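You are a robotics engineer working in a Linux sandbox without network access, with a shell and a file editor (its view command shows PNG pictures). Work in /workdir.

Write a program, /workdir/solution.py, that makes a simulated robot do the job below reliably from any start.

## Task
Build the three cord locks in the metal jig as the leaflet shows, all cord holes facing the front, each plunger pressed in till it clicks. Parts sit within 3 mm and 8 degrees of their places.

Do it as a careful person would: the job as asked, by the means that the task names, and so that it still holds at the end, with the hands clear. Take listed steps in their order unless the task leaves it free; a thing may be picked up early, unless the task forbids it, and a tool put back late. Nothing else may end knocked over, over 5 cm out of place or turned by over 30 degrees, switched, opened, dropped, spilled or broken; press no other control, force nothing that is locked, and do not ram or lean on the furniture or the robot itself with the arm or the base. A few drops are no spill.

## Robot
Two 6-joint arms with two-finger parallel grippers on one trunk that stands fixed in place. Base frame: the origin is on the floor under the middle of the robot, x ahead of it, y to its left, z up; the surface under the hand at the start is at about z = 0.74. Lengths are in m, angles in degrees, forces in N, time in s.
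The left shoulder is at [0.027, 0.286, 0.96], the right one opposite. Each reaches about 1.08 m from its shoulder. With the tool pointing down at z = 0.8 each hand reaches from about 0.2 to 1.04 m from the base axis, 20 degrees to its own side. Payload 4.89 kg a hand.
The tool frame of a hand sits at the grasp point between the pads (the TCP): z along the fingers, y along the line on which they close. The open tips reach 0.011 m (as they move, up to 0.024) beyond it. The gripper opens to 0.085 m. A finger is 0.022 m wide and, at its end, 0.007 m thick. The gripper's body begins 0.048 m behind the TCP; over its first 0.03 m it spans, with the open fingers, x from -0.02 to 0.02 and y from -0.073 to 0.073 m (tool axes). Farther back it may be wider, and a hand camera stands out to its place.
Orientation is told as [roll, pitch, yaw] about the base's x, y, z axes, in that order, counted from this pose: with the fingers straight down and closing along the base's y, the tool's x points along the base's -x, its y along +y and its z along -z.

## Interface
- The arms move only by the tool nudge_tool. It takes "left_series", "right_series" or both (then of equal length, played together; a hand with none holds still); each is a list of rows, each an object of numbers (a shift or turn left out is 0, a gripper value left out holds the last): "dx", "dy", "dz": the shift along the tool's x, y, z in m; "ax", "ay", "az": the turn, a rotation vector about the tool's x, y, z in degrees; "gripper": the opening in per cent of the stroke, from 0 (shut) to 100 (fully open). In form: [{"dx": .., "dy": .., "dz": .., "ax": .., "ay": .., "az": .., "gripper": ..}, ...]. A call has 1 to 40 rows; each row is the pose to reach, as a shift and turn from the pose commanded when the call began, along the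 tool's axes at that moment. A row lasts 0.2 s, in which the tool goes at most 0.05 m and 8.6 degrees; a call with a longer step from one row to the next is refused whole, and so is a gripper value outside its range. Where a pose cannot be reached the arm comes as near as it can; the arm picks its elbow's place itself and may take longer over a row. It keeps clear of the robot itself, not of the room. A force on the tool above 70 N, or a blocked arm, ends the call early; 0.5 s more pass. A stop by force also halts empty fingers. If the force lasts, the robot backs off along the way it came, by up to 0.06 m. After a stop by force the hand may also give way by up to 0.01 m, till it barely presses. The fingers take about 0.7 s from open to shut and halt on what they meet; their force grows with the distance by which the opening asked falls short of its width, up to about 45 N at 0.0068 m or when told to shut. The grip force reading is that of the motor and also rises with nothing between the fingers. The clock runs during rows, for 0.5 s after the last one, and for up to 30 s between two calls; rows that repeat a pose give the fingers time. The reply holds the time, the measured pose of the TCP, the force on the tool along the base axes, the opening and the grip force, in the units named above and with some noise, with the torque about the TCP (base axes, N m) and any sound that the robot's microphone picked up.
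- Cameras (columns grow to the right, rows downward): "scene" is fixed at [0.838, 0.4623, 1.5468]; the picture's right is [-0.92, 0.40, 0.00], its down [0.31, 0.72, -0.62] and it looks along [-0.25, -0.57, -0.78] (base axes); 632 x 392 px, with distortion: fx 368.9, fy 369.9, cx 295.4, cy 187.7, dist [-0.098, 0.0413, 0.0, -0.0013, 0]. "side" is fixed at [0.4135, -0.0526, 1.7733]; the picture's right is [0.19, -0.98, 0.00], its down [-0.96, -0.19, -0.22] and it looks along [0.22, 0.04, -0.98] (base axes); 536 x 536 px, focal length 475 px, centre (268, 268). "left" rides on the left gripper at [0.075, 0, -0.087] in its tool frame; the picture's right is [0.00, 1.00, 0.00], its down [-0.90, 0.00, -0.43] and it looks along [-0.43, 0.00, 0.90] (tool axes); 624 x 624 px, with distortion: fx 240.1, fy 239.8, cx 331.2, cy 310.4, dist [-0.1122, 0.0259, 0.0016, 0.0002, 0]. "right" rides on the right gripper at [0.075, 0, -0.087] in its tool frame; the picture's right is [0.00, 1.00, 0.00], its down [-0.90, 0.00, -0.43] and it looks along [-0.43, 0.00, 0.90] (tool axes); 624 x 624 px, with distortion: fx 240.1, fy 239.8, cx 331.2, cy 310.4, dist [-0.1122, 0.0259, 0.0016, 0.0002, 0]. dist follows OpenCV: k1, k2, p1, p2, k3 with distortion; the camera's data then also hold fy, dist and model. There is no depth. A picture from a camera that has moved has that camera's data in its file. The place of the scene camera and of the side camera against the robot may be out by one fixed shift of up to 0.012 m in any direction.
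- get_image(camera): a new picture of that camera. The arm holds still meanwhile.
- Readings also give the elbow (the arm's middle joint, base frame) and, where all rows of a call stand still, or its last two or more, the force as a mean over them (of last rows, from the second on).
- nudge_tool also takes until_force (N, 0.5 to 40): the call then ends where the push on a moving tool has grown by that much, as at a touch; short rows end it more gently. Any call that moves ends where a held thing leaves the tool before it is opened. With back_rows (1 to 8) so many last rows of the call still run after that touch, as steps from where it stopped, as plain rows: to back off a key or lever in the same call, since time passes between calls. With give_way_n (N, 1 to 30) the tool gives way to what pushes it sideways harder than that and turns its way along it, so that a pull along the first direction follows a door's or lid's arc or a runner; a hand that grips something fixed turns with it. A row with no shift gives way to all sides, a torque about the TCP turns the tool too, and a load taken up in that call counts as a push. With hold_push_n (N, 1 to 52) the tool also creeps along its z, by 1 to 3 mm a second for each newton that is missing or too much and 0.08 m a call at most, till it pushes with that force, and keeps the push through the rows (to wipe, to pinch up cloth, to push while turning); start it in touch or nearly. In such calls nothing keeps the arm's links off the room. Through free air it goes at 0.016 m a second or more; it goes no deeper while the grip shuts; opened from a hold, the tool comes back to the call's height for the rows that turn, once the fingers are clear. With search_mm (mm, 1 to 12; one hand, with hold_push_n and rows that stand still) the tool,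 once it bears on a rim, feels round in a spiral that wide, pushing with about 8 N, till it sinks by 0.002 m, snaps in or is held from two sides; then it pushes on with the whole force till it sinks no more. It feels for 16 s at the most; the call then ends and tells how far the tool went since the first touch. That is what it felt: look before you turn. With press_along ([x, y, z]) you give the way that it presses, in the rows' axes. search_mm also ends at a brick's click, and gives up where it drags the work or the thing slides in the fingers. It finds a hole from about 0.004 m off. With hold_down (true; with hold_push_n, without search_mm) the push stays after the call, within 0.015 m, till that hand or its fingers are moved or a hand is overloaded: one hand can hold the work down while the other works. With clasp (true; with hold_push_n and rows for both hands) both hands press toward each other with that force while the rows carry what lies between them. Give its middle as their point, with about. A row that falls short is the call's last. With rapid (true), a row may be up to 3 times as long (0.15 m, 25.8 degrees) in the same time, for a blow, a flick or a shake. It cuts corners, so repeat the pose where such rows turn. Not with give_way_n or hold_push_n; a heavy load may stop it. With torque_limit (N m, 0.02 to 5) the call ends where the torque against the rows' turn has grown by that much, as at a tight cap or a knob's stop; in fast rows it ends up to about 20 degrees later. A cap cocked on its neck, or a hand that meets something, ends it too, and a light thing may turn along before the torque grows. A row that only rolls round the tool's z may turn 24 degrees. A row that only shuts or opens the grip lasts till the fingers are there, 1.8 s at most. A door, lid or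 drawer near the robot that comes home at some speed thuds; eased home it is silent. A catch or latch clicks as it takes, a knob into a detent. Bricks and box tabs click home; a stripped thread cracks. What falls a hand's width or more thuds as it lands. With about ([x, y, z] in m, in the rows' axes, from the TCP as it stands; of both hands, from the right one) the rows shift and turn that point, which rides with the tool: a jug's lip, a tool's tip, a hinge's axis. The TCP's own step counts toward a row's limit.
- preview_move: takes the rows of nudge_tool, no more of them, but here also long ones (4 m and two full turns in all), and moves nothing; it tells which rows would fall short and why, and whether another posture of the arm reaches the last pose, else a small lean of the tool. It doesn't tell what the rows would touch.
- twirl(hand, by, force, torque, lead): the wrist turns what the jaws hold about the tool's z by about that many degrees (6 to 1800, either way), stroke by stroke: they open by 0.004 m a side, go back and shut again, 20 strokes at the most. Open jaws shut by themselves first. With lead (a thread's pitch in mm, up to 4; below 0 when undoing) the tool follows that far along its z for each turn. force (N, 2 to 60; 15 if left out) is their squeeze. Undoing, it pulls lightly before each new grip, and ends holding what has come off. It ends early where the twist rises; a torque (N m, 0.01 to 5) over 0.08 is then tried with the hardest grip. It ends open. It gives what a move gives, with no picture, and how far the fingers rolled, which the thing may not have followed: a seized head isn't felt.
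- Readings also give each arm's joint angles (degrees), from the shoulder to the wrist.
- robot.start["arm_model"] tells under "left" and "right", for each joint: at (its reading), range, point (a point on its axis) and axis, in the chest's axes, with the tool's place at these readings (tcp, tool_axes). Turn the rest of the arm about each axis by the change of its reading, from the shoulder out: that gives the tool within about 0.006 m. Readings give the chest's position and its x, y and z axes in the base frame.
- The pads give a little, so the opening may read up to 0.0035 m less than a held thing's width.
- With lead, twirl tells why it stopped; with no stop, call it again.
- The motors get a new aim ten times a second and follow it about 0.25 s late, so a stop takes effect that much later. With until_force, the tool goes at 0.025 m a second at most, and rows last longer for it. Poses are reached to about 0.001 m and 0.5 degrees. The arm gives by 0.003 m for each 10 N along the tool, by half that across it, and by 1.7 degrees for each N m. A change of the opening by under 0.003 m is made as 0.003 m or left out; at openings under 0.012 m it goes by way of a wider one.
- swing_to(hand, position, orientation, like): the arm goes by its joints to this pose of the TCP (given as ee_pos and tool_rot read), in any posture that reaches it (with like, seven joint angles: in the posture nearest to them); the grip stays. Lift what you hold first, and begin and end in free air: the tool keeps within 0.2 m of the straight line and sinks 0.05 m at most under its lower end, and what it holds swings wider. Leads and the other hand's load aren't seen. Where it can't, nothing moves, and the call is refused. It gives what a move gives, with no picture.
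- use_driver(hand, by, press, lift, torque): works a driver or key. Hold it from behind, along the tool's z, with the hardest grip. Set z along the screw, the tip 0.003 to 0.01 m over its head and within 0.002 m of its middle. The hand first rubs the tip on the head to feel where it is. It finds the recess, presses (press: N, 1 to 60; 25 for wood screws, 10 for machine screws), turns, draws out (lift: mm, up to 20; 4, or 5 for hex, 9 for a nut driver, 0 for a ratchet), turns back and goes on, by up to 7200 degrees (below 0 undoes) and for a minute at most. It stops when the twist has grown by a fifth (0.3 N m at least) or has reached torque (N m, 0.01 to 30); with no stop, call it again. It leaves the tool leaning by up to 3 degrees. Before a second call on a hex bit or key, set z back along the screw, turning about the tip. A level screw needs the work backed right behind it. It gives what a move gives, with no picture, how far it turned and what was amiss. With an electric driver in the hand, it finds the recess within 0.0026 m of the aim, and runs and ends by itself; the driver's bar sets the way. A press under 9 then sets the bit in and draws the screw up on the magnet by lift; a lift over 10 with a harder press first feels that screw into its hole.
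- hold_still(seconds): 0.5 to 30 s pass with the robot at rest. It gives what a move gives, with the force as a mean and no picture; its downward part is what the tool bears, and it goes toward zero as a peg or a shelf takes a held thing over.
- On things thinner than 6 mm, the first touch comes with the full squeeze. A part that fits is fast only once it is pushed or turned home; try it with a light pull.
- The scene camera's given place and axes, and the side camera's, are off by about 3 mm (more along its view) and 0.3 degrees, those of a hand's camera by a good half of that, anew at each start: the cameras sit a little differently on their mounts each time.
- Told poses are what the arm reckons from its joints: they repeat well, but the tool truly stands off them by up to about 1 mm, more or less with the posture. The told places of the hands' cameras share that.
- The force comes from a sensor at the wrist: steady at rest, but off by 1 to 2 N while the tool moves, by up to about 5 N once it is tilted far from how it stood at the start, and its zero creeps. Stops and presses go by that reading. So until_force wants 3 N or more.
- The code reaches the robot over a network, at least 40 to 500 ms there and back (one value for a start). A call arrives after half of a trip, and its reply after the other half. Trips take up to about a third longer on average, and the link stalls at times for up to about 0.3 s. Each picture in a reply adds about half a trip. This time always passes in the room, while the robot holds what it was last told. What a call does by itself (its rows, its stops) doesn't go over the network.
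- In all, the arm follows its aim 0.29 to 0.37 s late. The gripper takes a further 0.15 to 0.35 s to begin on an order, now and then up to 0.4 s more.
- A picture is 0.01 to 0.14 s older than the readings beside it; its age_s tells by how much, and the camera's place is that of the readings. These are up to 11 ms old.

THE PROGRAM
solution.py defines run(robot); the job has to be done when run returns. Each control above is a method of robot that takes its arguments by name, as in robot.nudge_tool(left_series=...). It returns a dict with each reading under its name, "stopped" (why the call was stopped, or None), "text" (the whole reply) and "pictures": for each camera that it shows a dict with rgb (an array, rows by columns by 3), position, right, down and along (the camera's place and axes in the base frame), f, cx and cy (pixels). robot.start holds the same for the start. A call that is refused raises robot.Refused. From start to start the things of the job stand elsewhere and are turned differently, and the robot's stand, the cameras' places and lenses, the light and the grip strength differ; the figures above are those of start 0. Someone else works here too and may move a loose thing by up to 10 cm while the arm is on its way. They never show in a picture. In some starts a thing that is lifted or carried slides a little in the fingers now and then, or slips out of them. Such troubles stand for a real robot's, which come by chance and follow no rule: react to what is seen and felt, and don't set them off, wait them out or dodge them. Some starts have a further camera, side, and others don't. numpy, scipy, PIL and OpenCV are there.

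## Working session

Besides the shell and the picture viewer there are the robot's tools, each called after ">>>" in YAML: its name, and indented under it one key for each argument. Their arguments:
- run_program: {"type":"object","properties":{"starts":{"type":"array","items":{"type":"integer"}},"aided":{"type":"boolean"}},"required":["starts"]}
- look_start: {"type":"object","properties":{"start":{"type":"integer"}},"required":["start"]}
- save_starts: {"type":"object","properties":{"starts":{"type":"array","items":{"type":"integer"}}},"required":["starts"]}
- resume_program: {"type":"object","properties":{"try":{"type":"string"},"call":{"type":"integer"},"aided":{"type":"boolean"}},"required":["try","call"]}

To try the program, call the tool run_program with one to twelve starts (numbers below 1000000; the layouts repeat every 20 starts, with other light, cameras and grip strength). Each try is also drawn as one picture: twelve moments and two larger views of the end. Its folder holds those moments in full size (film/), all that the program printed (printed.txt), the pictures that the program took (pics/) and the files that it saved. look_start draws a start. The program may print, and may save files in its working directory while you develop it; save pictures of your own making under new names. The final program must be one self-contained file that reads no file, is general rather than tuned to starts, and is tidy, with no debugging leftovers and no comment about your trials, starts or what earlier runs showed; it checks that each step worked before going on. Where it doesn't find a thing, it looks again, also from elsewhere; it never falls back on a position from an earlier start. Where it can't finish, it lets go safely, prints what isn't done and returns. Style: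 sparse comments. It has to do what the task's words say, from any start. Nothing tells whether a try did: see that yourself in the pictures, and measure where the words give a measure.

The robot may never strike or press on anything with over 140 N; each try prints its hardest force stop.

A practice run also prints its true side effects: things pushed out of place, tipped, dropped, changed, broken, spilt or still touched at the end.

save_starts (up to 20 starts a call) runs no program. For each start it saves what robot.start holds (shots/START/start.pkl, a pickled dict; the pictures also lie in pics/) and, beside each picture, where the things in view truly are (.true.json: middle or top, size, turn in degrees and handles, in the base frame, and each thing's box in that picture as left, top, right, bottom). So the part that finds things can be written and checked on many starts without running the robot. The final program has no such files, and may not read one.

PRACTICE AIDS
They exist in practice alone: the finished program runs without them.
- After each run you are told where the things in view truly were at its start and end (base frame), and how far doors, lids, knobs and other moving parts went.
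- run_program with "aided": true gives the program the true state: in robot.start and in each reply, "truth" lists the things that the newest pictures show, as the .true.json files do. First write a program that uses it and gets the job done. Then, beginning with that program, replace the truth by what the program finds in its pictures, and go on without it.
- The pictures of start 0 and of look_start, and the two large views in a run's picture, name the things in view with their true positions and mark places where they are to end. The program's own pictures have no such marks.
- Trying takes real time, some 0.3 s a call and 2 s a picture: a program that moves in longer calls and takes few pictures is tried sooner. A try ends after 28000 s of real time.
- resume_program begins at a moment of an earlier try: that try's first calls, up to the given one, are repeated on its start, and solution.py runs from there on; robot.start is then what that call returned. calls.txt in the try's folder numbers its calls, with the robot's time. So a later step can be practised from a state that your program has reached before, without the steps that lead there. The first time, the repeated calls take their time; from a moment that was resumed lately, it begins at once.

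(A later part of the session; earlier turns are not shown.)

View /workdir/v/a.png

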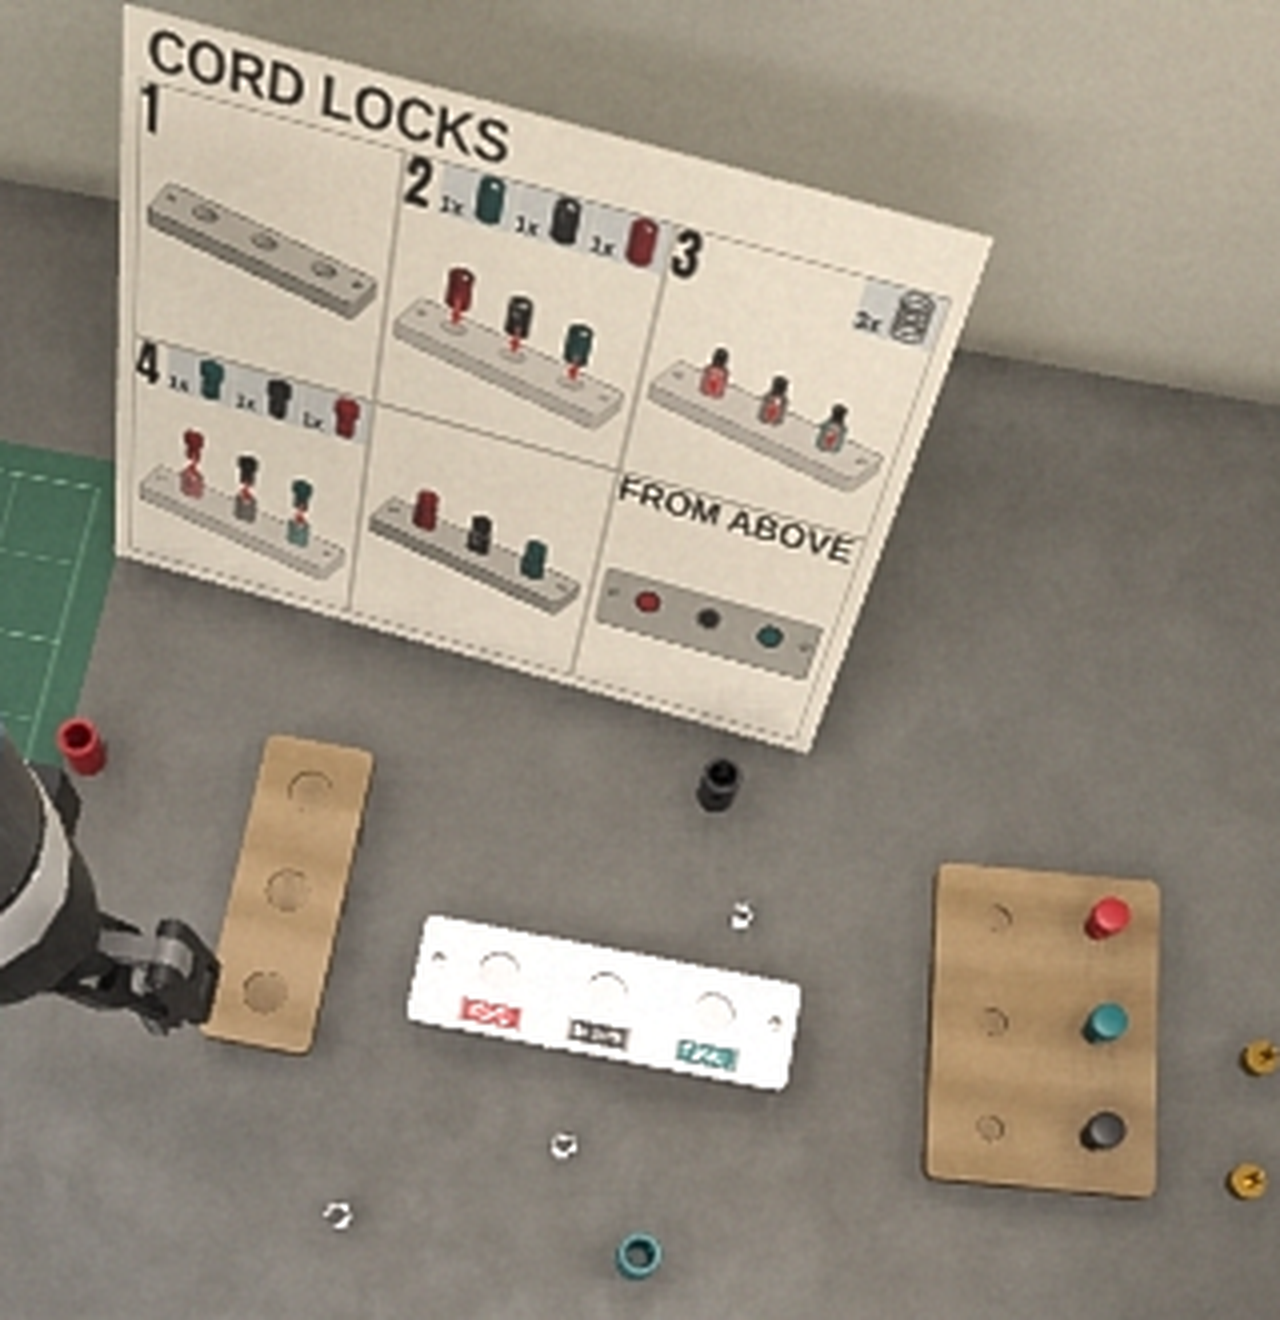

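View /workdir/v/side0.png

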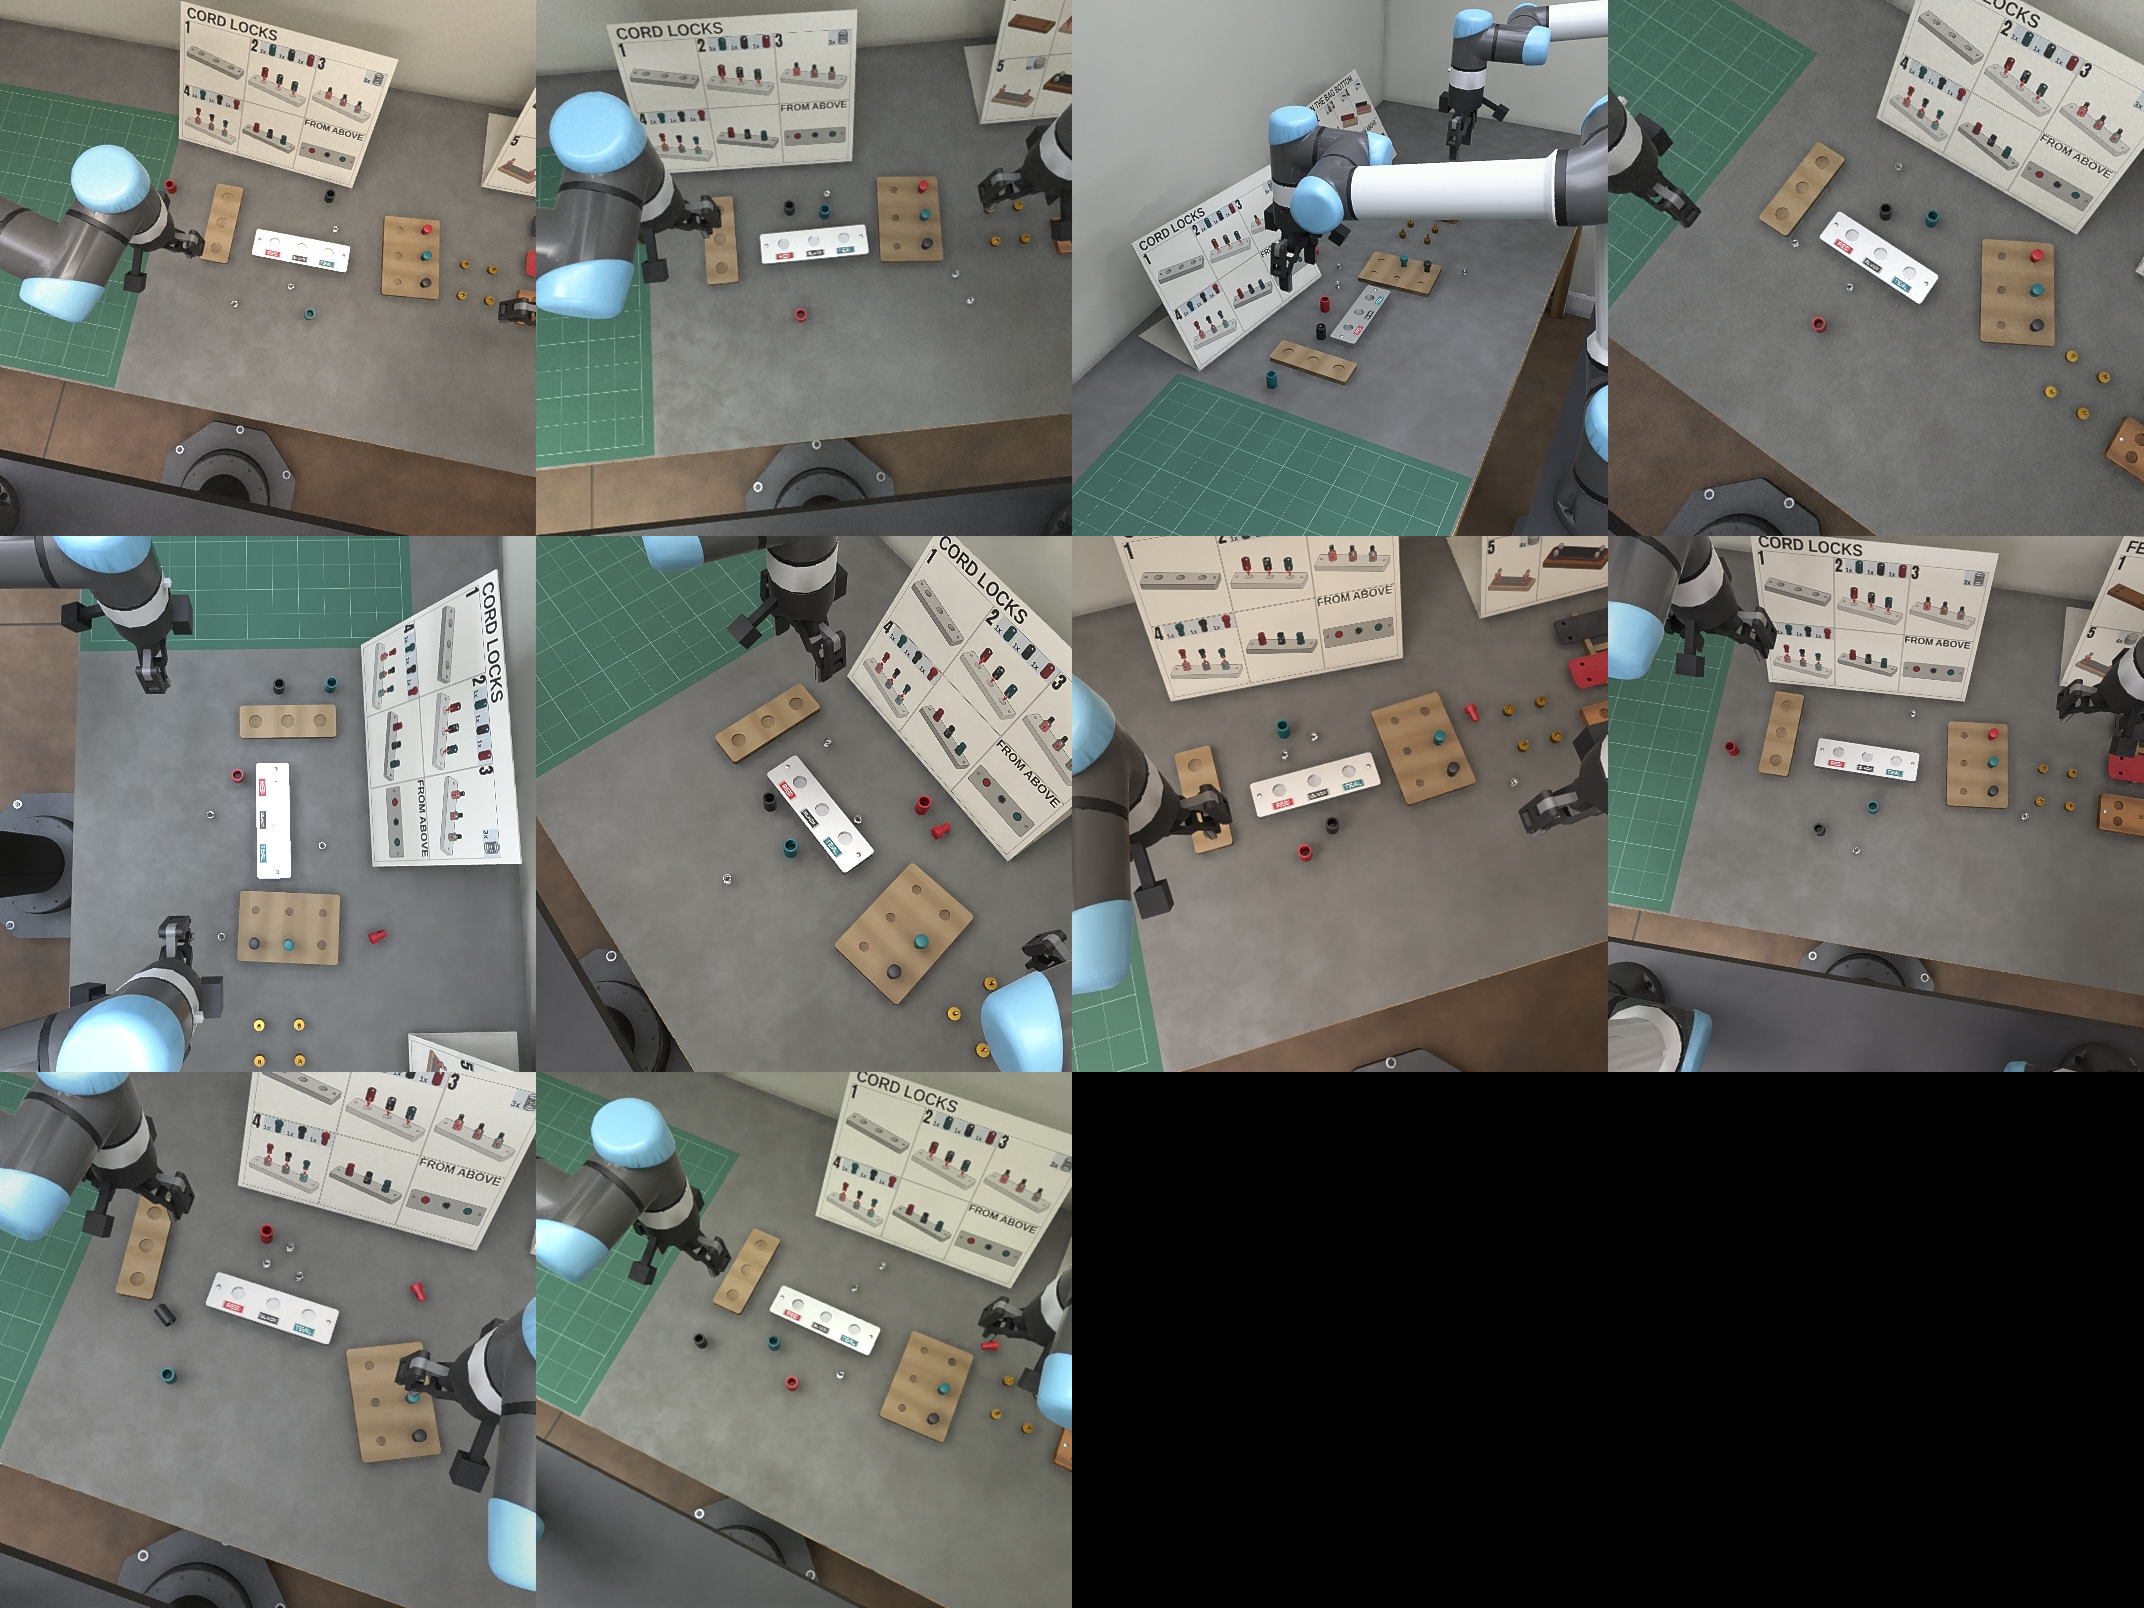

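View /workdir/v/side1.png

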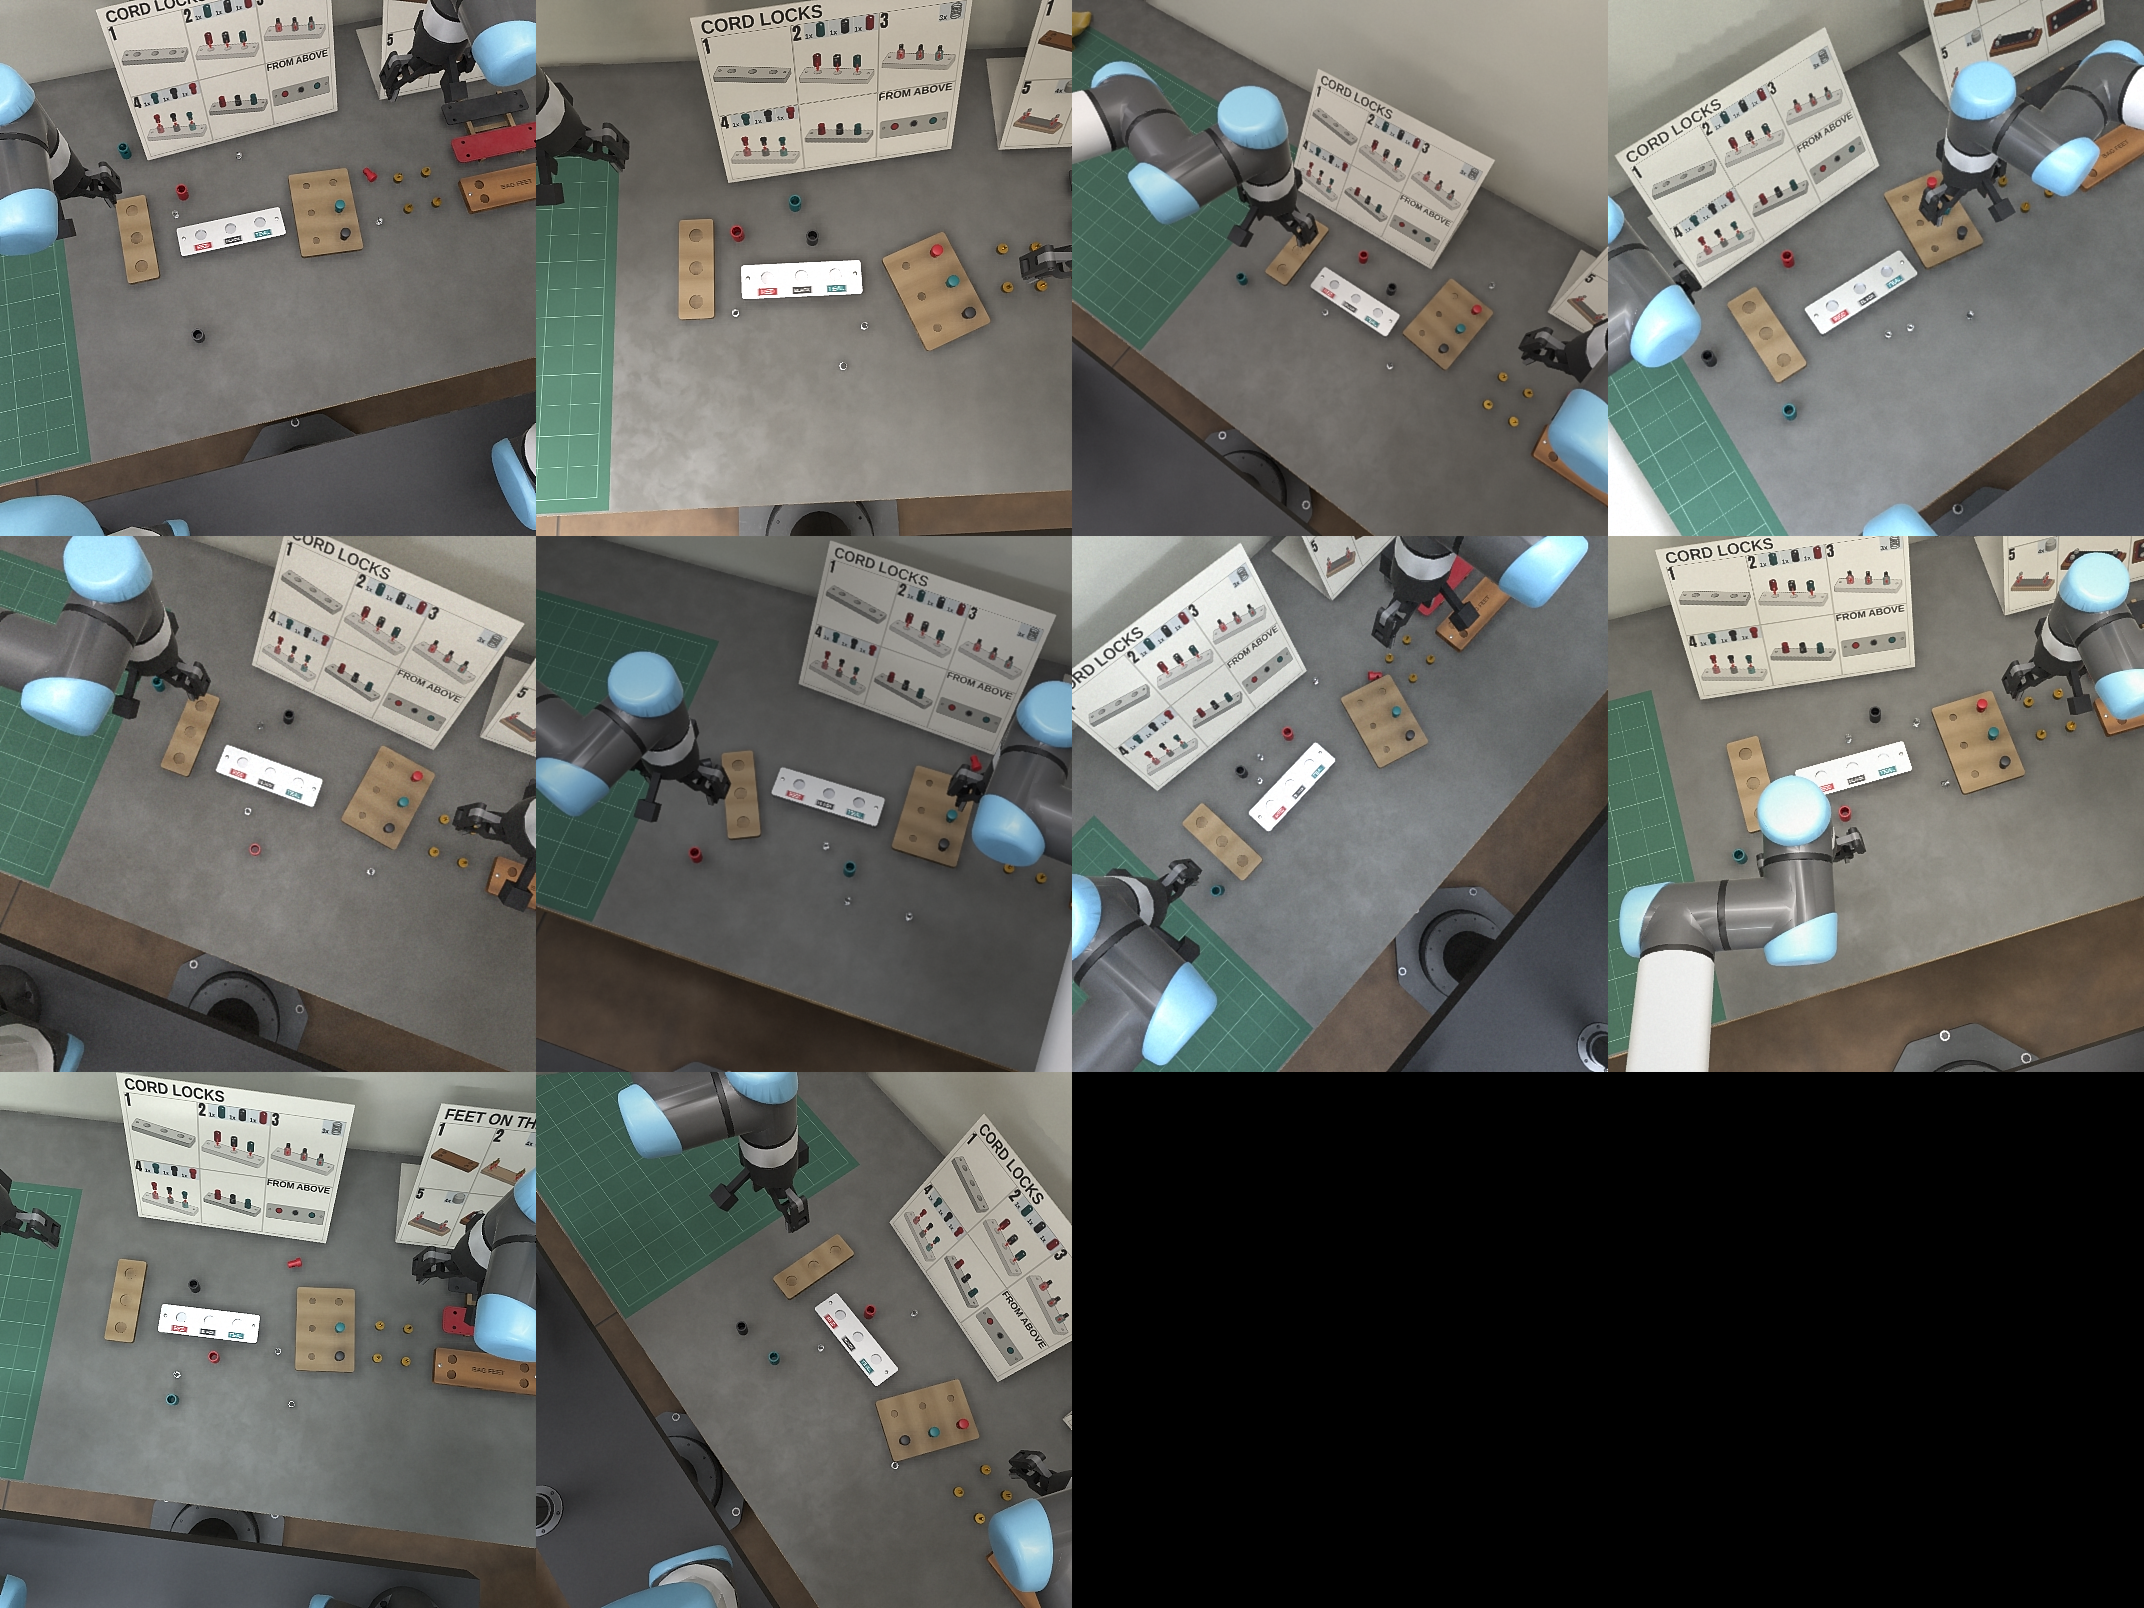

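```bash
cd /workdir; python3 -c "
import pickle, numpy as np
for s in range(20):
    d=pickle.load(open(f'shots/{s}/start.pkl','rb'))
    print(s,d['left_ee_pos'],d['left_tool_rot'],d['right_ee_pos'],d['right_tool_rot'],d['chest position'],d['left_joint angles'], list(d['pictures']))
    for c,p in d['pictures'].items(): print('     ',c,p['position'],p['along'],p['f'],p['cx'],p['cy'],p.get('dist'),p['rgb'].shape)
"
```

```text
0 [0.5846, 0.1518, 1.0026] [0.0, 0.0, 0.0] [0.5772, -0.459, 1.0099] [0.0, -0.1, 0.0] [0.0001, -0.0001, 0.9601] [13.9, 14.0, 0.0, 94.9, 108.9, 90.0, 13.9] ['scene', 'right', 'left', 'side']
      scene [0.838  0.4623 1.5468] [-0.2485 -0.569  -0.7839] 368.9 295.4 187.7 [-0.098   0.0413  0.     -0.0013  0.    ] (392, 632, 3)
      right [ 0.5016 -0.4596  1.0966] [ 0.4313 -0.001  -0.9023] 240.1 331.2 310.4 [-0.1122  0.0259  0.0016  0.0002  0.    ] (624, 624, 3)
      left [0.5093 0.1523 1.0903] [ 4.299e-01 -6.000e-04 -9.029e-01] 240.1 331.2 310.4 [-0.1122  0.0259  0.0016  0.0002  0.    ] (624, 624, 3)
      side [ 0.4135 -0.0526  1.7733] [ 0.2171  0.043  -0.9752] 474.9 268.0 268.0 None (536, 536, 3)
1 [0.5864, 0.1808, 1.0497] [0.0, 0.0, 0.0] [0.5919, -0.3223, 1.0343] [-0.1, -0.1, 0.0] [-0.0001, -0.0001, 0.9599] [11.1, 10.8, 0.0, 91.8, 102.7, 90.0, 11.1] ['scene', 'right', 'left', 'side']
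      scene [ 0.9505 -0.5368  1.5007] [-0.3572  0.5775 -0.7341] 465.3 295.4 187.7 [-0.098   0.0413  0.     -0.0013  0.    ] (392, 632, 3)
      right [ 0.5167 -0.3226  1.1214] [ 0.431  -0.0015 -0.9024] 240.1 331.2 310.4 [-0.1122  0.0259  0.0016  0.0002  0.    ] (624, 624, 3)
      left [0.5107 0.1808 1.1371] [ 4.308e-01  2.000e-04 -9.025e-01] 240.1 331.2 310.4 [-0.1122  0.0259  0.0016  0.0002  0.    ] (624, 624, 3)
      side [0.3348 0.026  1.7574] [ 0.2525 -0.026  -0.9672] 527.0 268.0 268.0 None (536, 536, 3)
2 [0.6404, 0.3532, 1.0551] [0.0, 0.0, 0.0] [0.5227, -0.2016, 1.0737] [0.1, 0.1, 0.0] [-0.0, 0.0002, 0.96] [-6.7, 11.5, 0.0, 90.2, 101.7, 90.0, -6.7] ['scene', 'right', 'left', 'side']
      scene [ 0.9077 -0.5199  1.3888] [-0.3352  0.686  -0.6458] 412.6 295.4 187.7 [-0.098   0.0413  0.     -0.0013  0.    ] (392, 632, 3)
      right [ 0.4477 -0.2013  1.1607] [ 0.4302  0.0013 -0.9027] 240.1 331.2 310.4 [-0.1122  0.0259  0.0016  0.0002  0.    ] (624, 624, 3)
      left [0.566  0.353  1.1427] [ 4.314e-01 -2.000e-04 -9.022e-01] 240.1 331.2 310.4 [-0.1122  0.0259  0.0016  0.0002  0.    ] (624, 624, 3)
      side [0.1203 1.2746 1.8179] [ 0.3484 -0.737  -0.5792] 736.3 268.0 268.0 None (536, 536, 3)
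3 [0.5764, 0.2948, 1.0402] [0.0, 0.0, 0.0] [0.7017, -0.3837, 1.0416] [0.0, 0.0, -0.1] [-0.0002, 0.0, 0.9599] [-1.0, 4.8, 0.0, 100.2, 105.0, 90.0, -1.0] ['scene', 'right', 'left', 'side']
      scene [0.8311 0.5623 1.4701] [-0.1505 -0.6634 -0.733 ] 503.1 295.4 187.7 [-0.098   0.0413  0.     -0.0013  0.    ] (392, 632, 3)
      right [ 0.6272 -0.3837  1.1287] [ 0.4316 -0.0017 -0.9021] 240.1 331.2 310.4 [-0.1122  0.0259  0.0016  0.0002  0.    ] (624, 624, 3)
      left [0.5013 0.2944 1.1275] [ 0.4315 -0.0015 -0.9021] 240.1 331.2 310.4 [-0.1122  0.0259  0.0016  0.0002  0.    ] (624, 624, 3)
      side [ 0.498  -0.0893  1.7437] [ 0.2159  0.1486 -0.965 ] 593.5 268.0 268.0 None (536, 536, 3)
4 [0.5398, 0.28, 1.035] [0.0, 0.0, 0.0] [0.5786, -0.1403, 1.0832] [0.0, 0.0, 0.0] [-0.0002, 0.0001, 0.9599] [0.7, 0.6, 0.0, 105.3, 106.0, 90.0, 0.7] ['scene', 'right', 'left', 'side']
      scene [ 0.4523 -0.5841  1.3702] [ 0.2528  0.7691 -0.5869] 475.8 295.4 187.7 [-0.098   0.0413  0.     -0.0013  0.    ] (392, 632, 3)
      right [ 0.5028 -0.1405  1.1703] [ 0.4299 -0.001  -0.9029] 240.1 331.2 310.4 [-0.1122  0.0259  0.0016  0.0002  0.    ] (624, 624, 3)
      left [0.465  0.2804 1.1225] [ 4.298e-01 -5.000e-04 -9.030e-01] 240.1 331.2 310.4 [-0.1122  0.0259  0.0016  0.0002  0.    ] (624, 624, 3)
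      side [ 0.679  -0.0106  1.7443] [ 0.0019  0.1085 -0.9941] 543.8 268.0 268.0 None (536, 536, 3)
5 [0.641, 0.0851, 1.0157] [0.0, 0.0, 0.0] [0.6142, -0.4382, 0.9799] [0.0, 0.0, 0.0] [-0.0001, 0.0, 0.9599] [18.4, 24.4, 0.0, 78.8, 103.2, 90.0, 18.4] ['scene', 'right', 'left', 'side']
      scene [0.2594 0.3333 1.5267] [ 0.3406 -0.5692 -0.7483] 503.1 295.4 187.7 [-0.098   0.0413  0.     -0.0013  0.    ] (392, 632, 3)
      right [ 0.5391 -0.4377  1.067 ] [ 0.4297  0.0016 -0.9029] 240.1 331.2 310.4 [-0.1122  0.0259  0.0016  0.0002  0.    ] (624, 624, 3)
      left [0.5666 0.0852 1.103 ] [ 4.301e-01  7.000e-04 -9.027e-01] 240.1 331.2 310.4 [-0.1122  0.0259  0.0016  0.0002  0.    ] (624, 624, 3)
      side [ 0.3422 -0.3263  1.7211] [ 0.2293  0.3119 -0.922 ] 648.8 268.0 268.0 None (536, 536, 3)
6 [0.6085, 0.204, 1.0769] [0.0, 0.0, 0.0] [0.5152, -0.2212, 1.0784] [0.0, 0.0, 0.0] [-0.0, -0.0, 0.9602] [8.4, 11.7, 0.0, 86.6, 98.4, 90.0, 8.3] ['scene', 'right', 'left', 'side']
      scene [ 0.447  -0.6997  1.38  ] [ 0.2384  0.7552 -0.6106] 473.0 295.4 187.7 [-0.098   0.0413  0.     -0.0013  0.    ] (392, 632, 3)
      right [ 0.4396 -0.2209  1.1655] [ 0.4299 -0.0018 -0.9029] 240.1 331.2 310.4 [-0.1122  0.0259  0.0016  0.0002  0.    ] (624, 624, 3)
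      left [0.5339 0.2042 1.1643] [ 0.4297 -0.0011 -0.9029] 240.1 331.2 310.4 [-0.1122  0.0259  0.0016  0.0002  0.    ] (624, 624, 3)
      side [0.409  0.0718 1.6932] [ 0.2916 -0.0844 -0.9528] 595.1 268.0 268.0 None (536, 536, 3)
7 [0.6228, 0.2652, 1.0871] [0.0, 0.0, 0.0] [0.6426, -0.2889, 0.9924] [0.1, -0.1, 0.1] [-0.0, 0.0, 0.96] [2.1, 10.7, 0.0, 86.4, 97.1, 90.0, 2.1] ['scene', 'right', 'left', 'side']
      scene [ 0.0969 -0.5644  1.3355] [ 0.5643  0.6334 -0.5295] 472.4 295.4 187.7 [-0.098   0.0413  0.     -0.0013  0.    ] (392, 632, 3)
      right [ 0.5669 -0.2885  1.0794] [ 4.322e-01  6.000e-04 -9.017e-01] 240.1 331.2 310.4 [-0.1122  0.0259  0.0016  0.0002  0.    ] (624, 624, 3)
      left [0.5481 0.2653 1.1748] [ 4.308e-01 -9.000e-04 -9.024e-01] 240.1 331.2 310.4 [-0.1122  0.0259  0.0016  0.0002  0.    ] (624, 624, 3)
      side [0.3046 0.003  1.7223] [ 0.202   0.0332 -0.9788] 488.2 268.0 268.0 None (536, 536, 3)
8 [0.6575, 0.2075, 0.98] [0.0, 0.0, 0.0] [0.5136, -0.2233, 1.0759] [0.0, 0.0, 0.0] [-0.0001, -0.0, 0.9602] [7.4, 20.9, 0.0, 89.2, 110.2, 90.0, 7.4] ['scene', 'right', 'left', 'side']
      scene [0.2064 0.6029 1.3208] [ 0.3853 -0.7613 -0.5215] 503.1 295.4 187.7 [-0.098   0.0413  0.     -0.0013  0.    ] (392, 632, 3)
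      right [ 0.4394 -0.2226  1.1627] [ 4.292e-01 -2.000e-04 -9.032e-01] 240.1 331.2 310.4 [-0.1122  0.0259  0.0016  0.0002  0.    ] (624, 624, 3)
      left [0.5826 0.2069 1.0674] [ 4.302e-01 -7.000e-04 -9.027e-01] 240.1 331.2 310.4 [-0.1122  0.0259  0.0016  0.0002  0.    ] (624, 624, 3)
      side [ 0.3604 -0.0634  1.722 ] [ 0.2273  0.0763 -0.9708] 619.3 268.0 268.0 None (536, 536, 3)
9 [0.5144, 0.2235, 0.9806] [0.0, 0.0, 0.0] [0.5854, -0.2773, 1.0046] [0.0, 0.1, 0.0] [0.0, 0.0001, 0.9599] [7.7, 2.6, 0.0, 111.8, 114.4, 90.0, 7.7] ['scene', 'right', 'left', 'side']
      scene [0.8341 0.4853 1.4784] [-0.2964 -0.6458 -0.7036] 503.1 295.4 187.7 [-0.098   0.0413  0.     -0.0013  0.    ] (392, 632, 3)
      right [ 0.5098 -0.2777  1.0919] [ 4.294e-01 -5.000e-04 -9.031e-01] 240.1 331.2 310.4 [-0.1122  0.0259  0.0016  0.0002  0.    ] (624, 624, 3)
      left [0.4391 0.2241 1.0679] [ 4.308e-01 -8.000e-04 -9.025e-01] 240.1 331.2 310.4 [-0.1122  0.0259  0.0016  0.0002  0.    ] (624, 624, 3)
      side [ 0.259  -0.0934  1.7187] [ 0.2754  0.1311 -0.9524] 528.1 268.0 268.0 None (536, 536, 3)
10 [0.5957, 0.2941, 0.9786] [-0.1, 0.0, 0.0] [0.6769, -0.2824, 0.9863] [0.0, 0.0, 0.0] [-0.0, 0.0001, 0.9601] [-0.9, 10.1, 0.0, 103.6, 113.8, 89.9, -0.8] ['scene', 'right', 'left', 'side']
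      scene [0.7732 0.869  1.7425] [-0.1453 -0.685  -0.7139] 503.1 295.4 187.7 [-0.098   0.0413  0.     -0.0013  0.    ] (392, 632, 3)
      right [ 0.6014 -0.2829  1.0736] [ 4.313e-01 -4.000e-04 -9.022e-01] 240.1 331.2 310.4 [-0.1122  0.0259  0.0016  0.0002  0.    ] (624, 624, 3)
      left [0.5203 0.2944 1.0661] [ 0.4314 -0.0014 -0.9021] 240.1 331.2 310.4 [-0.1122  0.0259  0.0016  0.0002  0.    ] (624, 624, 3)
      side [0.1992 0.0903 1.7429] [ 0.2932 -0.0677 -0.9536] 530.2 268.0 268.0 None (536, 536, 3)
11 [0.7215, 0.3149, 0.9813] [0.0, 0.0, 0.0] [0.528, -0.3057, 1.034] [0.0, 0.0, 0.0] [0.0001, -0.0001, 0.9601] [-2.5, 25.5, 0.0, 82.3, 107.9, 90.0, -2.5] ['scene', 'right', 'left', 'side']
      scene [0.2989 0.6036 1.3502] [ 0.4115 -0.6573 -0.6314] 503.1 295.4 187.7 [-0.098   0.0413  0.     -0.0013  0.    ] (392, 632, 3)
      right [ 0.4534 -0.3062  1.1209] [ 0.4298  0.0015 -0.9029] 240.1 331.2 310.4 [-0.1122  0.0259  0.0016  0.0002  0.    ] (624, 624, 3)
      left [0.646  0.3149 1.0686] [ 4.300e-01  8.000e-04 -9.028e-01] 240.1 331.2 310.4 [-0.1122  0.0259  0.0016  0.0002  0.    ] (624, 624, 3)
      side [0.4033 0.0244 1.69  ] [ 0.2175 -0.0099 -0.976 ] 541.3 268.0 268.0 None (536, 536, 3)
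12 [0.5499, 0.1083, 1.0368] [0.0, 0.0, 0.1] [0.5689, -0.3829, 1.0888] [-0.2, -0.2, 0.1] [-0.0001, -0.0002, 0.9601] [19.1, 11.6, 0.0, 92.8, 104.4, 90.0, 19.2] ['scene', 'right', 'left', 'side']
      scene [ 0.0993 -0.6838  1.3443] [ 0.4686  0.7299 -0.4977] 503.1 295.4 187.7 [-0.098   0.0413  0.     -0.0013  0.    ] (392, 632, 3)
      right [ 0.494  -0.3822  1.1756] [ 4.314e-01 -8.000e-04 -9.022e-01] 240.1 331.2 310.4 [-0.1122  0.0259  0.0016  0.0002  0.    ] (624, 624, 3)
      left [0.4753 0.1079 1.124 ] [ 0.4296  0.001  -0.903 ] 240.1 331.2 310.4 [-0.1122  0.0259  0.0016  0.0002  0.    ] (624, 624, 3)
      side [ 0.3131 -0.1794  1.7425] [ 0.3048  0.2104 -0.9289] 447.6 268.0 268.0 None (536, 536, 3)
13 [0.6101, 0.3396, 1.0422] [-0.1, -0.1, 0.0] [0.5428, -0.1391, 0.984] [0.0, 0.0, 0.0] [0.0, -0.0, 0.96] [-5.7, 8.0, 0.0, 96.3, 104.4, 89.9, -5.7] ['scene', 'right', 'left', 'side']
      scene [0.2075 0.629  1.4055] [ 0.3708 -0.6362 -0.6766] 503.1 295.4 187.7 [-0.098   0.0413  0.     -0.0013  0.    ] (392, 632, 3)
      right [ 0.4674 -0.1393  1.0708] [ 0.4305  0.0011 -0.9026] 240.1 331.2 310.4 [-0.1122  0.0259  0.0016  0.0002  0.    ] (624, 624, 3)
      left [0.5349 0.3403 1.1294] [ 4.319e-01 -1.000e-04 -9.019e-01] 240.1 331.2 310.4 [-0.1122  0.0259  0.0016  0.0002  0.    ] (624, 624, 3)
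      side [0.1412 0.2947 1.9963] [ 0.347  -0.2365 -0.9076] 736.3 268.0 268.0 None (536, 536, 3)
14 [0.6614, 0.2965, 1.0281] [0.0, 0.0, 0.0] [0.6018, -0.2253, 1.059] [0.0, 0.0, 0.0] [0.0, -0.0002, 0.96] [-1.0, 16.3, 0.0, 88.1, 104.4, 90.0, -1.0] ['scene', 'right', 'left', 'side']
      scene [0.2314 0.7342 1.3687] [ 0.412  -0.7288 -0.5469] 503.1 295.4 187.7 [-0.098   0.0413  0.     -0.0013  0.    ] (392, 632, 3)
      right [ 0.5262 -0.2253  1.146 ] [ 0.4293  0.0013 -0.9031] 240.1 331.2 310.4 [-0.1122  0.0259  0.0016  0.0002  0.    ] (624, 624, 3)
      left [0.5865 0.2968 1.1158] [ 4.288e-01  5.000e-04 -9.034e-01] 240.1 331.2 310.4 [-0.1122  0.0259  0.0016  0.0002  0.    ] (624, 624, 3)
      side [0.4289 0.0456 1.7465] [ 0.1531  0.0569 -0.9866] 498.1 268.0 268.0 None (536, 536, 3)
15 [0.553, 0.091, 1.0726] [0.0, 0.0, 0.0] [0.6563, -0.3458, 1.0771] [0.0, 0.0, 0.0] [0.0, 0.0, 0.96] [20.7, 12.2, 0.0, 86.6, 98.9, 90.0, 20.7] ['scene', 'right', 'left', 'side']
      scene [0.5778 0.6238 1.433 ] [ 0.0249 -0.7713 -0.636 ] 471.6 295.4 187.7 [-0.098   0.0413  0.     -0.0013  0.    ] (392, 632, 3)
      right [ 0.5807 -0.3456  1.1638] [ 4.295e-01 -7.000e-04 -9.031e-01] 240.1 331.2 310.4 [-0.1122  0.0259  0.0016  0.0002  0.    ] (624, 624, 3)
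      left [0.4785 0.0911 1.1599] [ 4.295e-01  4.000e-04 -9.030e-01] 240.1 331.2 310.4 [-0.1122  0.0259  0.0016  0.0002  0.    ] (624, 624, 3)
      side [ 0.1987 -0.2164  2.0542] [ 0.366   0.1232 -0.9224] 736.3 268.0 268.0 None (536, 536, 3)
16 [0.6465, 0.2903, 1.0377] [0.0, -0.1, 0.0] [0.6734, -0.2657, 1.0655] [0.0, -0.1, 0.0] [-0.0001, -0.0, 0.96] [-0.4, 14.2, 0.0, 89.5, 103.8, 90.0, -0.5] ['scene', 'right', 'left', 'side']
      scene [0.7935 0.6466 1.4377] [-0.2503 -0.6978 -0.6711] 462.7 295.4 187.7 [-0.098   0.0413  0.     -0.0013  0.    ] (392, 632, 3)
      right [ 0.5986 -0.2653  1.1523] [ 0.4306  0.001  -0.9026] 240.1 331.2 310.4 [-0.1122  0.0259  0.0016  0.0002  0.    ] (624, 624, 3)
      left [0.5714 0.29   1.125 ] [ 4.313e-01  6.000e-04 -9.022e-01] 240.1 331.2 310.4 [-0.1122  0.0259  0.0016  0.0002  0.    ] (624, 624, 3)
      side [0.4847 0.096  1.7389] [ 0.106  -0.1159 -0.9876] 467.8 268.0 268.0 None (536, 536, 3)
17 [0.5306, 0.1802, 1.0197] [0.0, 0.0, 0.0] [0.7098, -0.239, 0.9955] [0.0, 0.0, 0.0] [-0.0001, 0.0001, 0.9601] [12.3, 5.2, 0.0, 102.9, 108.0, 90.0, 12.3] ['scene', 'right', 'left', 'side']
      scene [0.5145 0.6968 1.4466] [ 0.2088 -0.7184 -0.6636] 451.1 295.4 187.7 [-0.098   0.0413  0.     -0.0013  0.    ] (392, 632, 3)
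      right [ 0.6327 -0.2394  1.0818] [ 4.313e-01  2.000e-04 -9.022e-01] 240.1 331.2 310.4 [-0.1122  0.0259  0.0016  0.0002  0.    ] (624, 624, 3)
      left [0.4556 0.1806 1.107 ] [ 4.311e-01 -1.000e-04 -9.023e-01] 240.1 331.2 310.4 [-0.1122  0.0259  0.0016  0.0002  0.    ] (624, 624, 3)
      side [0.3008 0.1595 2.055 ] [ 0.2704 -0.0803 -0.9594] 736.3 268.0 268.0 None (536, 536, 3)
18 [0.632, 0.2805, 1.0471] [0.0, 0.0, 0.0] [0.6489, -0.3865, 1.0339] [0.0, 0.0, 0.0] [0.0, 0.0001, 0.96] [0.6, 12.3, 0.0, 90.4, 102.7, 90.0, 0.6] ['scene', 'right', 'left', 'side']
      scene [0.2042 0.5867 1.3872] [ 0.355  -0.7181 -0.5986] 503.1 295.4 187.7 [-0.098   0.0413  0.     -0.0013  0.    ] (392, 632, 3)
      right [ 0.5734 -0.3862  1.1209] [ 0.4311  0.0018 -0.9023] 240.1 331.2 310.4 [-0.1122  0.0259  0.0016  0.0002  0.    ] (624, 624, 3)
      left [0.5569 0.2807 1.1342] [ 0.4317  0.0013 -0.902 ] 240.1 331.2 310.4 [-0.1122  0.0259  0.0016  0.0002  0.    ] (624, 624, 3)
      side [ 0.3944 -0.1294  1.7542] [ 0.1711  0.0203 -0.985 ] 481.1 268.0 268.0 None (536, 536, 3)
19 [0.5471, 0.1202, 1.0542] [0.0, 0.0, -0.1] [0.5926, -0.4707, 0.9958] [0.0, 0.0, 0.0] [-0.0, -0.0001, 0.96] [18.1, 9.9, 0.0, 92.2, 102.1, 90.0, 18.0] ['scene', 'right', 'left', 'side']
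      scene [0.123  0.3005 1.5602] [ 0.4614 -0.4605 -0.7584] 472.6 295.4 187.7 [-0.098   0.0413  0.     -0.0013  0.    ] (392, 632, 3)
      right [ 0.5181 -0.4706  1.0826] [ 0.4305  0.0012 -0.9027] 240.1 331.2 310.4 [-0.1122  0.0259  0.0016  0.0002  0.    ] (624, 624, 3)
      left [0.4719 0.1199 1.1418] [ 4.298e-01 -5.000e-04 -9.029e-01] 240.1 331.2 310.4 [-0.1122  0.0259  0.0016  0.0002  0.    ] (624, 624, 3)
      side [ 0.3271 -0.2518  1.7795] [ 0.1627  0.2206 -0.9617] 507.3 268.0 268.0 None (536, 536, 3)
```

>>> look_start:
  start: 8

```text
t: 0.0
left_ee_pos: [0.6575, 0.2075, 0.98]
left_tool_rot: [0.0, 0.0, 0.0]
left_force: [0.0, 0.0, 0.0]
left_ft_torque: [0.0, 0.0, 0.0]
left_width: 0.0851
left_grasp_force: 0.1
left_joint angles: [7.4, 20.9, 0.0, 89.2, 110.2, 90.0, 7.4]
left_elbow: [0.2101, 0.3941, 1.3569]
right_ee_pos: [0.5136, -0.2233, 1.0759]
right_tool_rot: [0.0, 0.0, 0.0]
right_force: [0.0, 0.0, 0.0]
right_ft_torque: [0.0, 0.0, 0.0]
right_width: 0.0851
right_grasp_force: 0.1
right_joint angles: [7.7, -1.4, 0.0, 101.2, 99.8, 90.0, 7.7]
right_elbow: [0.0491, -0.4141, 1.385]
chest position: [-0.0001, -0.0, 0.9602]
chest axes: [[1.0, 0.0, 0.0], [0.0, 1.0, 0.0], [0.0, 0.0, 1.0]]
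pictures: runs/002_start8/pics/000_scene.png, runs/002_start8/pics/000_right.png, runs/002_start8/pics/000_left.png, runs/002_start8/pics/000_side.png
```

View /workdir/runs/002_start8/pics/000_left.png

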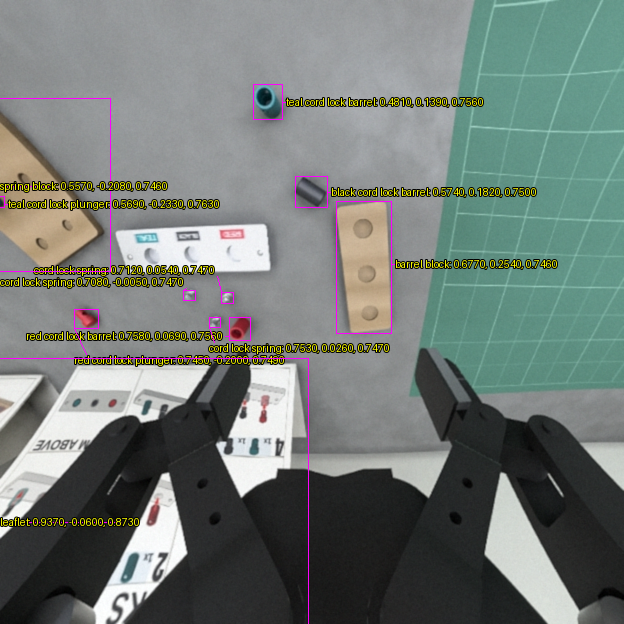

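View /workdir/runs/002_start8/pics/000_scene.png

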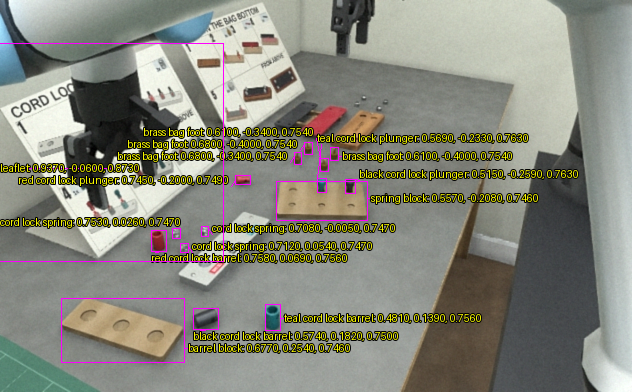

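```bash
cd /workdir; mkdir -p dev; cat > dev/base.py <<'E'
import numpy as np, cv2, pickle
from scipy.spatial.transform import Rotation as Rot
R0=np.diag([-1.,1.,-1.])
def rpy(r=0,p=0,y=0): return Rot.from_euler('xyz',[r,p,y],degrees=True).as_matrix()@R0
class Arm:
    def __init__(s,robot,name):
        s.r=robot; s.n=name; s.take(robot.start); s.p=s.mp.copy(); s.R=s.mR.copy()
    def take(s,o):
        s.o=o; s.mp=np.array(o[s.n+'_ee_pos']); s.mR=rpy(*o[s.n+'_tool_rot']); s.w=o[s.n+'_width']; s.F=np.array(o[s.n+'_force'])
    def go(s,p=None,R=None,grip=None,step=0.04,turn=8,hold=0,**kw):
        p=s.p.copy() if p is None else np.array(p,float); R=s.R if R is None else R
        while True:
            d=s.R.T@(p-s.p); rv=Rot.from_matrix(s.R.T@R).as_rotvec(degrees=True)
            n=max(1,int(np.ceil(max(np.linalg.norm(d)/step,np.linalg.norm(rv)/turn))))
            m=min(n,40-hold); rows=[]
            for i in list(range(1,m+1))+[m]*hold:
                a=d*i/n; b=rv*i/n
                row=dict(dx=a[0],dy=a[1],dz=a[2],ax=b[0],ay=b[1],az=b[2])
                if grip is not None: row['gripper']=grip
                rows.append({k:float(v) for k,v in row.items()})
            o=s.r.nudge_tool(**{s.n+'_series':rows},**kw); s.take(o)
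            s.p=s.p+s.R@d*m/n; s.R=s.R@Rot.from_rotvec(rv*m/n,degrees=True).as_matrix()
            if o['stopped']:
                print('stopped',o['stopped']); s.p=s.mp.copy(); s.R=s.mR.copy(); return o
            if m==n: return o
    def pic(s,tag=None):
        o=s.r.get_image(camera=s.n)
        if tag: pickle.dump(o,open(tag+'.pkl','wb'))
        return o['pictures'][s.n]
def find(robot,name):
    return [t for t in robot.start['truth'] if name in t['name']]
E
cat dev/base.py > solution.py; cat >> solution.py <<'E'
def run(robot):
    print(robot.start['truth'])
    L=Arm(robot,'left'); Rr=Arm(robot,'right')
    o=L.go([0.55,0.139,0.9]); print(o['text'], list(o.keys()), list(o['pictures']))
    o=robot.get_image(camera='left'); print(o['text'], list(o.keys()))
    # teal barrel
    L.go([0.481,0.139,0.80]); L.pic('a0')
    L.go([0.481,0.139,0.775]); L.pic('a1')
    L.go([0.481,0.139,0.83])
    L.go([0.481,0.139,0.83],rpy(0,0,-11)); L.go([0.481,0.139,0.775]); L.pic('a2')
    L.go([0.481,0.139,0.83])
    L.go([0.481,0.139,0.83],rpy(0,0,79)); L.go([0.481,0.139,0.775]); L.pic('a3')
    L.go([0.481,0.139,0.83])
    L.go([0.555,0.139,0.83],rpy(0,0,0)); L.pic('a4')
    L.go([0.62,0.182,0.80]); L.pic('a5')
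    L.go([0.62,0.182,0.85])
    L.go([0.62,0.05,0.85]); L.pic('a6')
    L.go([0.62,0.05,0.79]); L.pic('a7')
    L.go([0.71,0.03,0.85]); L.go([0.73,0.03,0.80]); L.pic('a8')
    L.go([0.68,0.0,0.90],rpy(0,-35,0)); L.pic('a9')
    L.go([0.55,0.3,1.0],rpy(0,0,0))
    Rr.go([0.515,-0.259,0.85]); Rr.go([0.515,-0.259,0.785]); Rr.pic('b0')
    Rr.go([0.515,-0.259,0.85]); Rr.go([0.745,-0.2,0.85]); Rr.go([0.765,-0.2,0.775]); Rr.pic('b1')
    Rr.go([0.745,-0.2,0.85]); Rr.go([0.745,-0.2,0.85],rpy(0,0,70));  Rr.go([0.745,-0.2,0.775]); Rr.pic('b2')
    Rr.go([0.745,-0.2,0.85]); Rr.go([0.745,-0.2,0.85],rpy(0,0,-60));  Rr.go([0.745,-0.2,0.775]); Rr.pic('b3')
    robot.get_image(camera='scene')
    robot.get_image(camera='side')
    Rr.go([0.745,-0.2,0.85]); Rr.go([0.55,-0.3,1.0],rpy(0,0,0))
E
```

```text
(no output)
```

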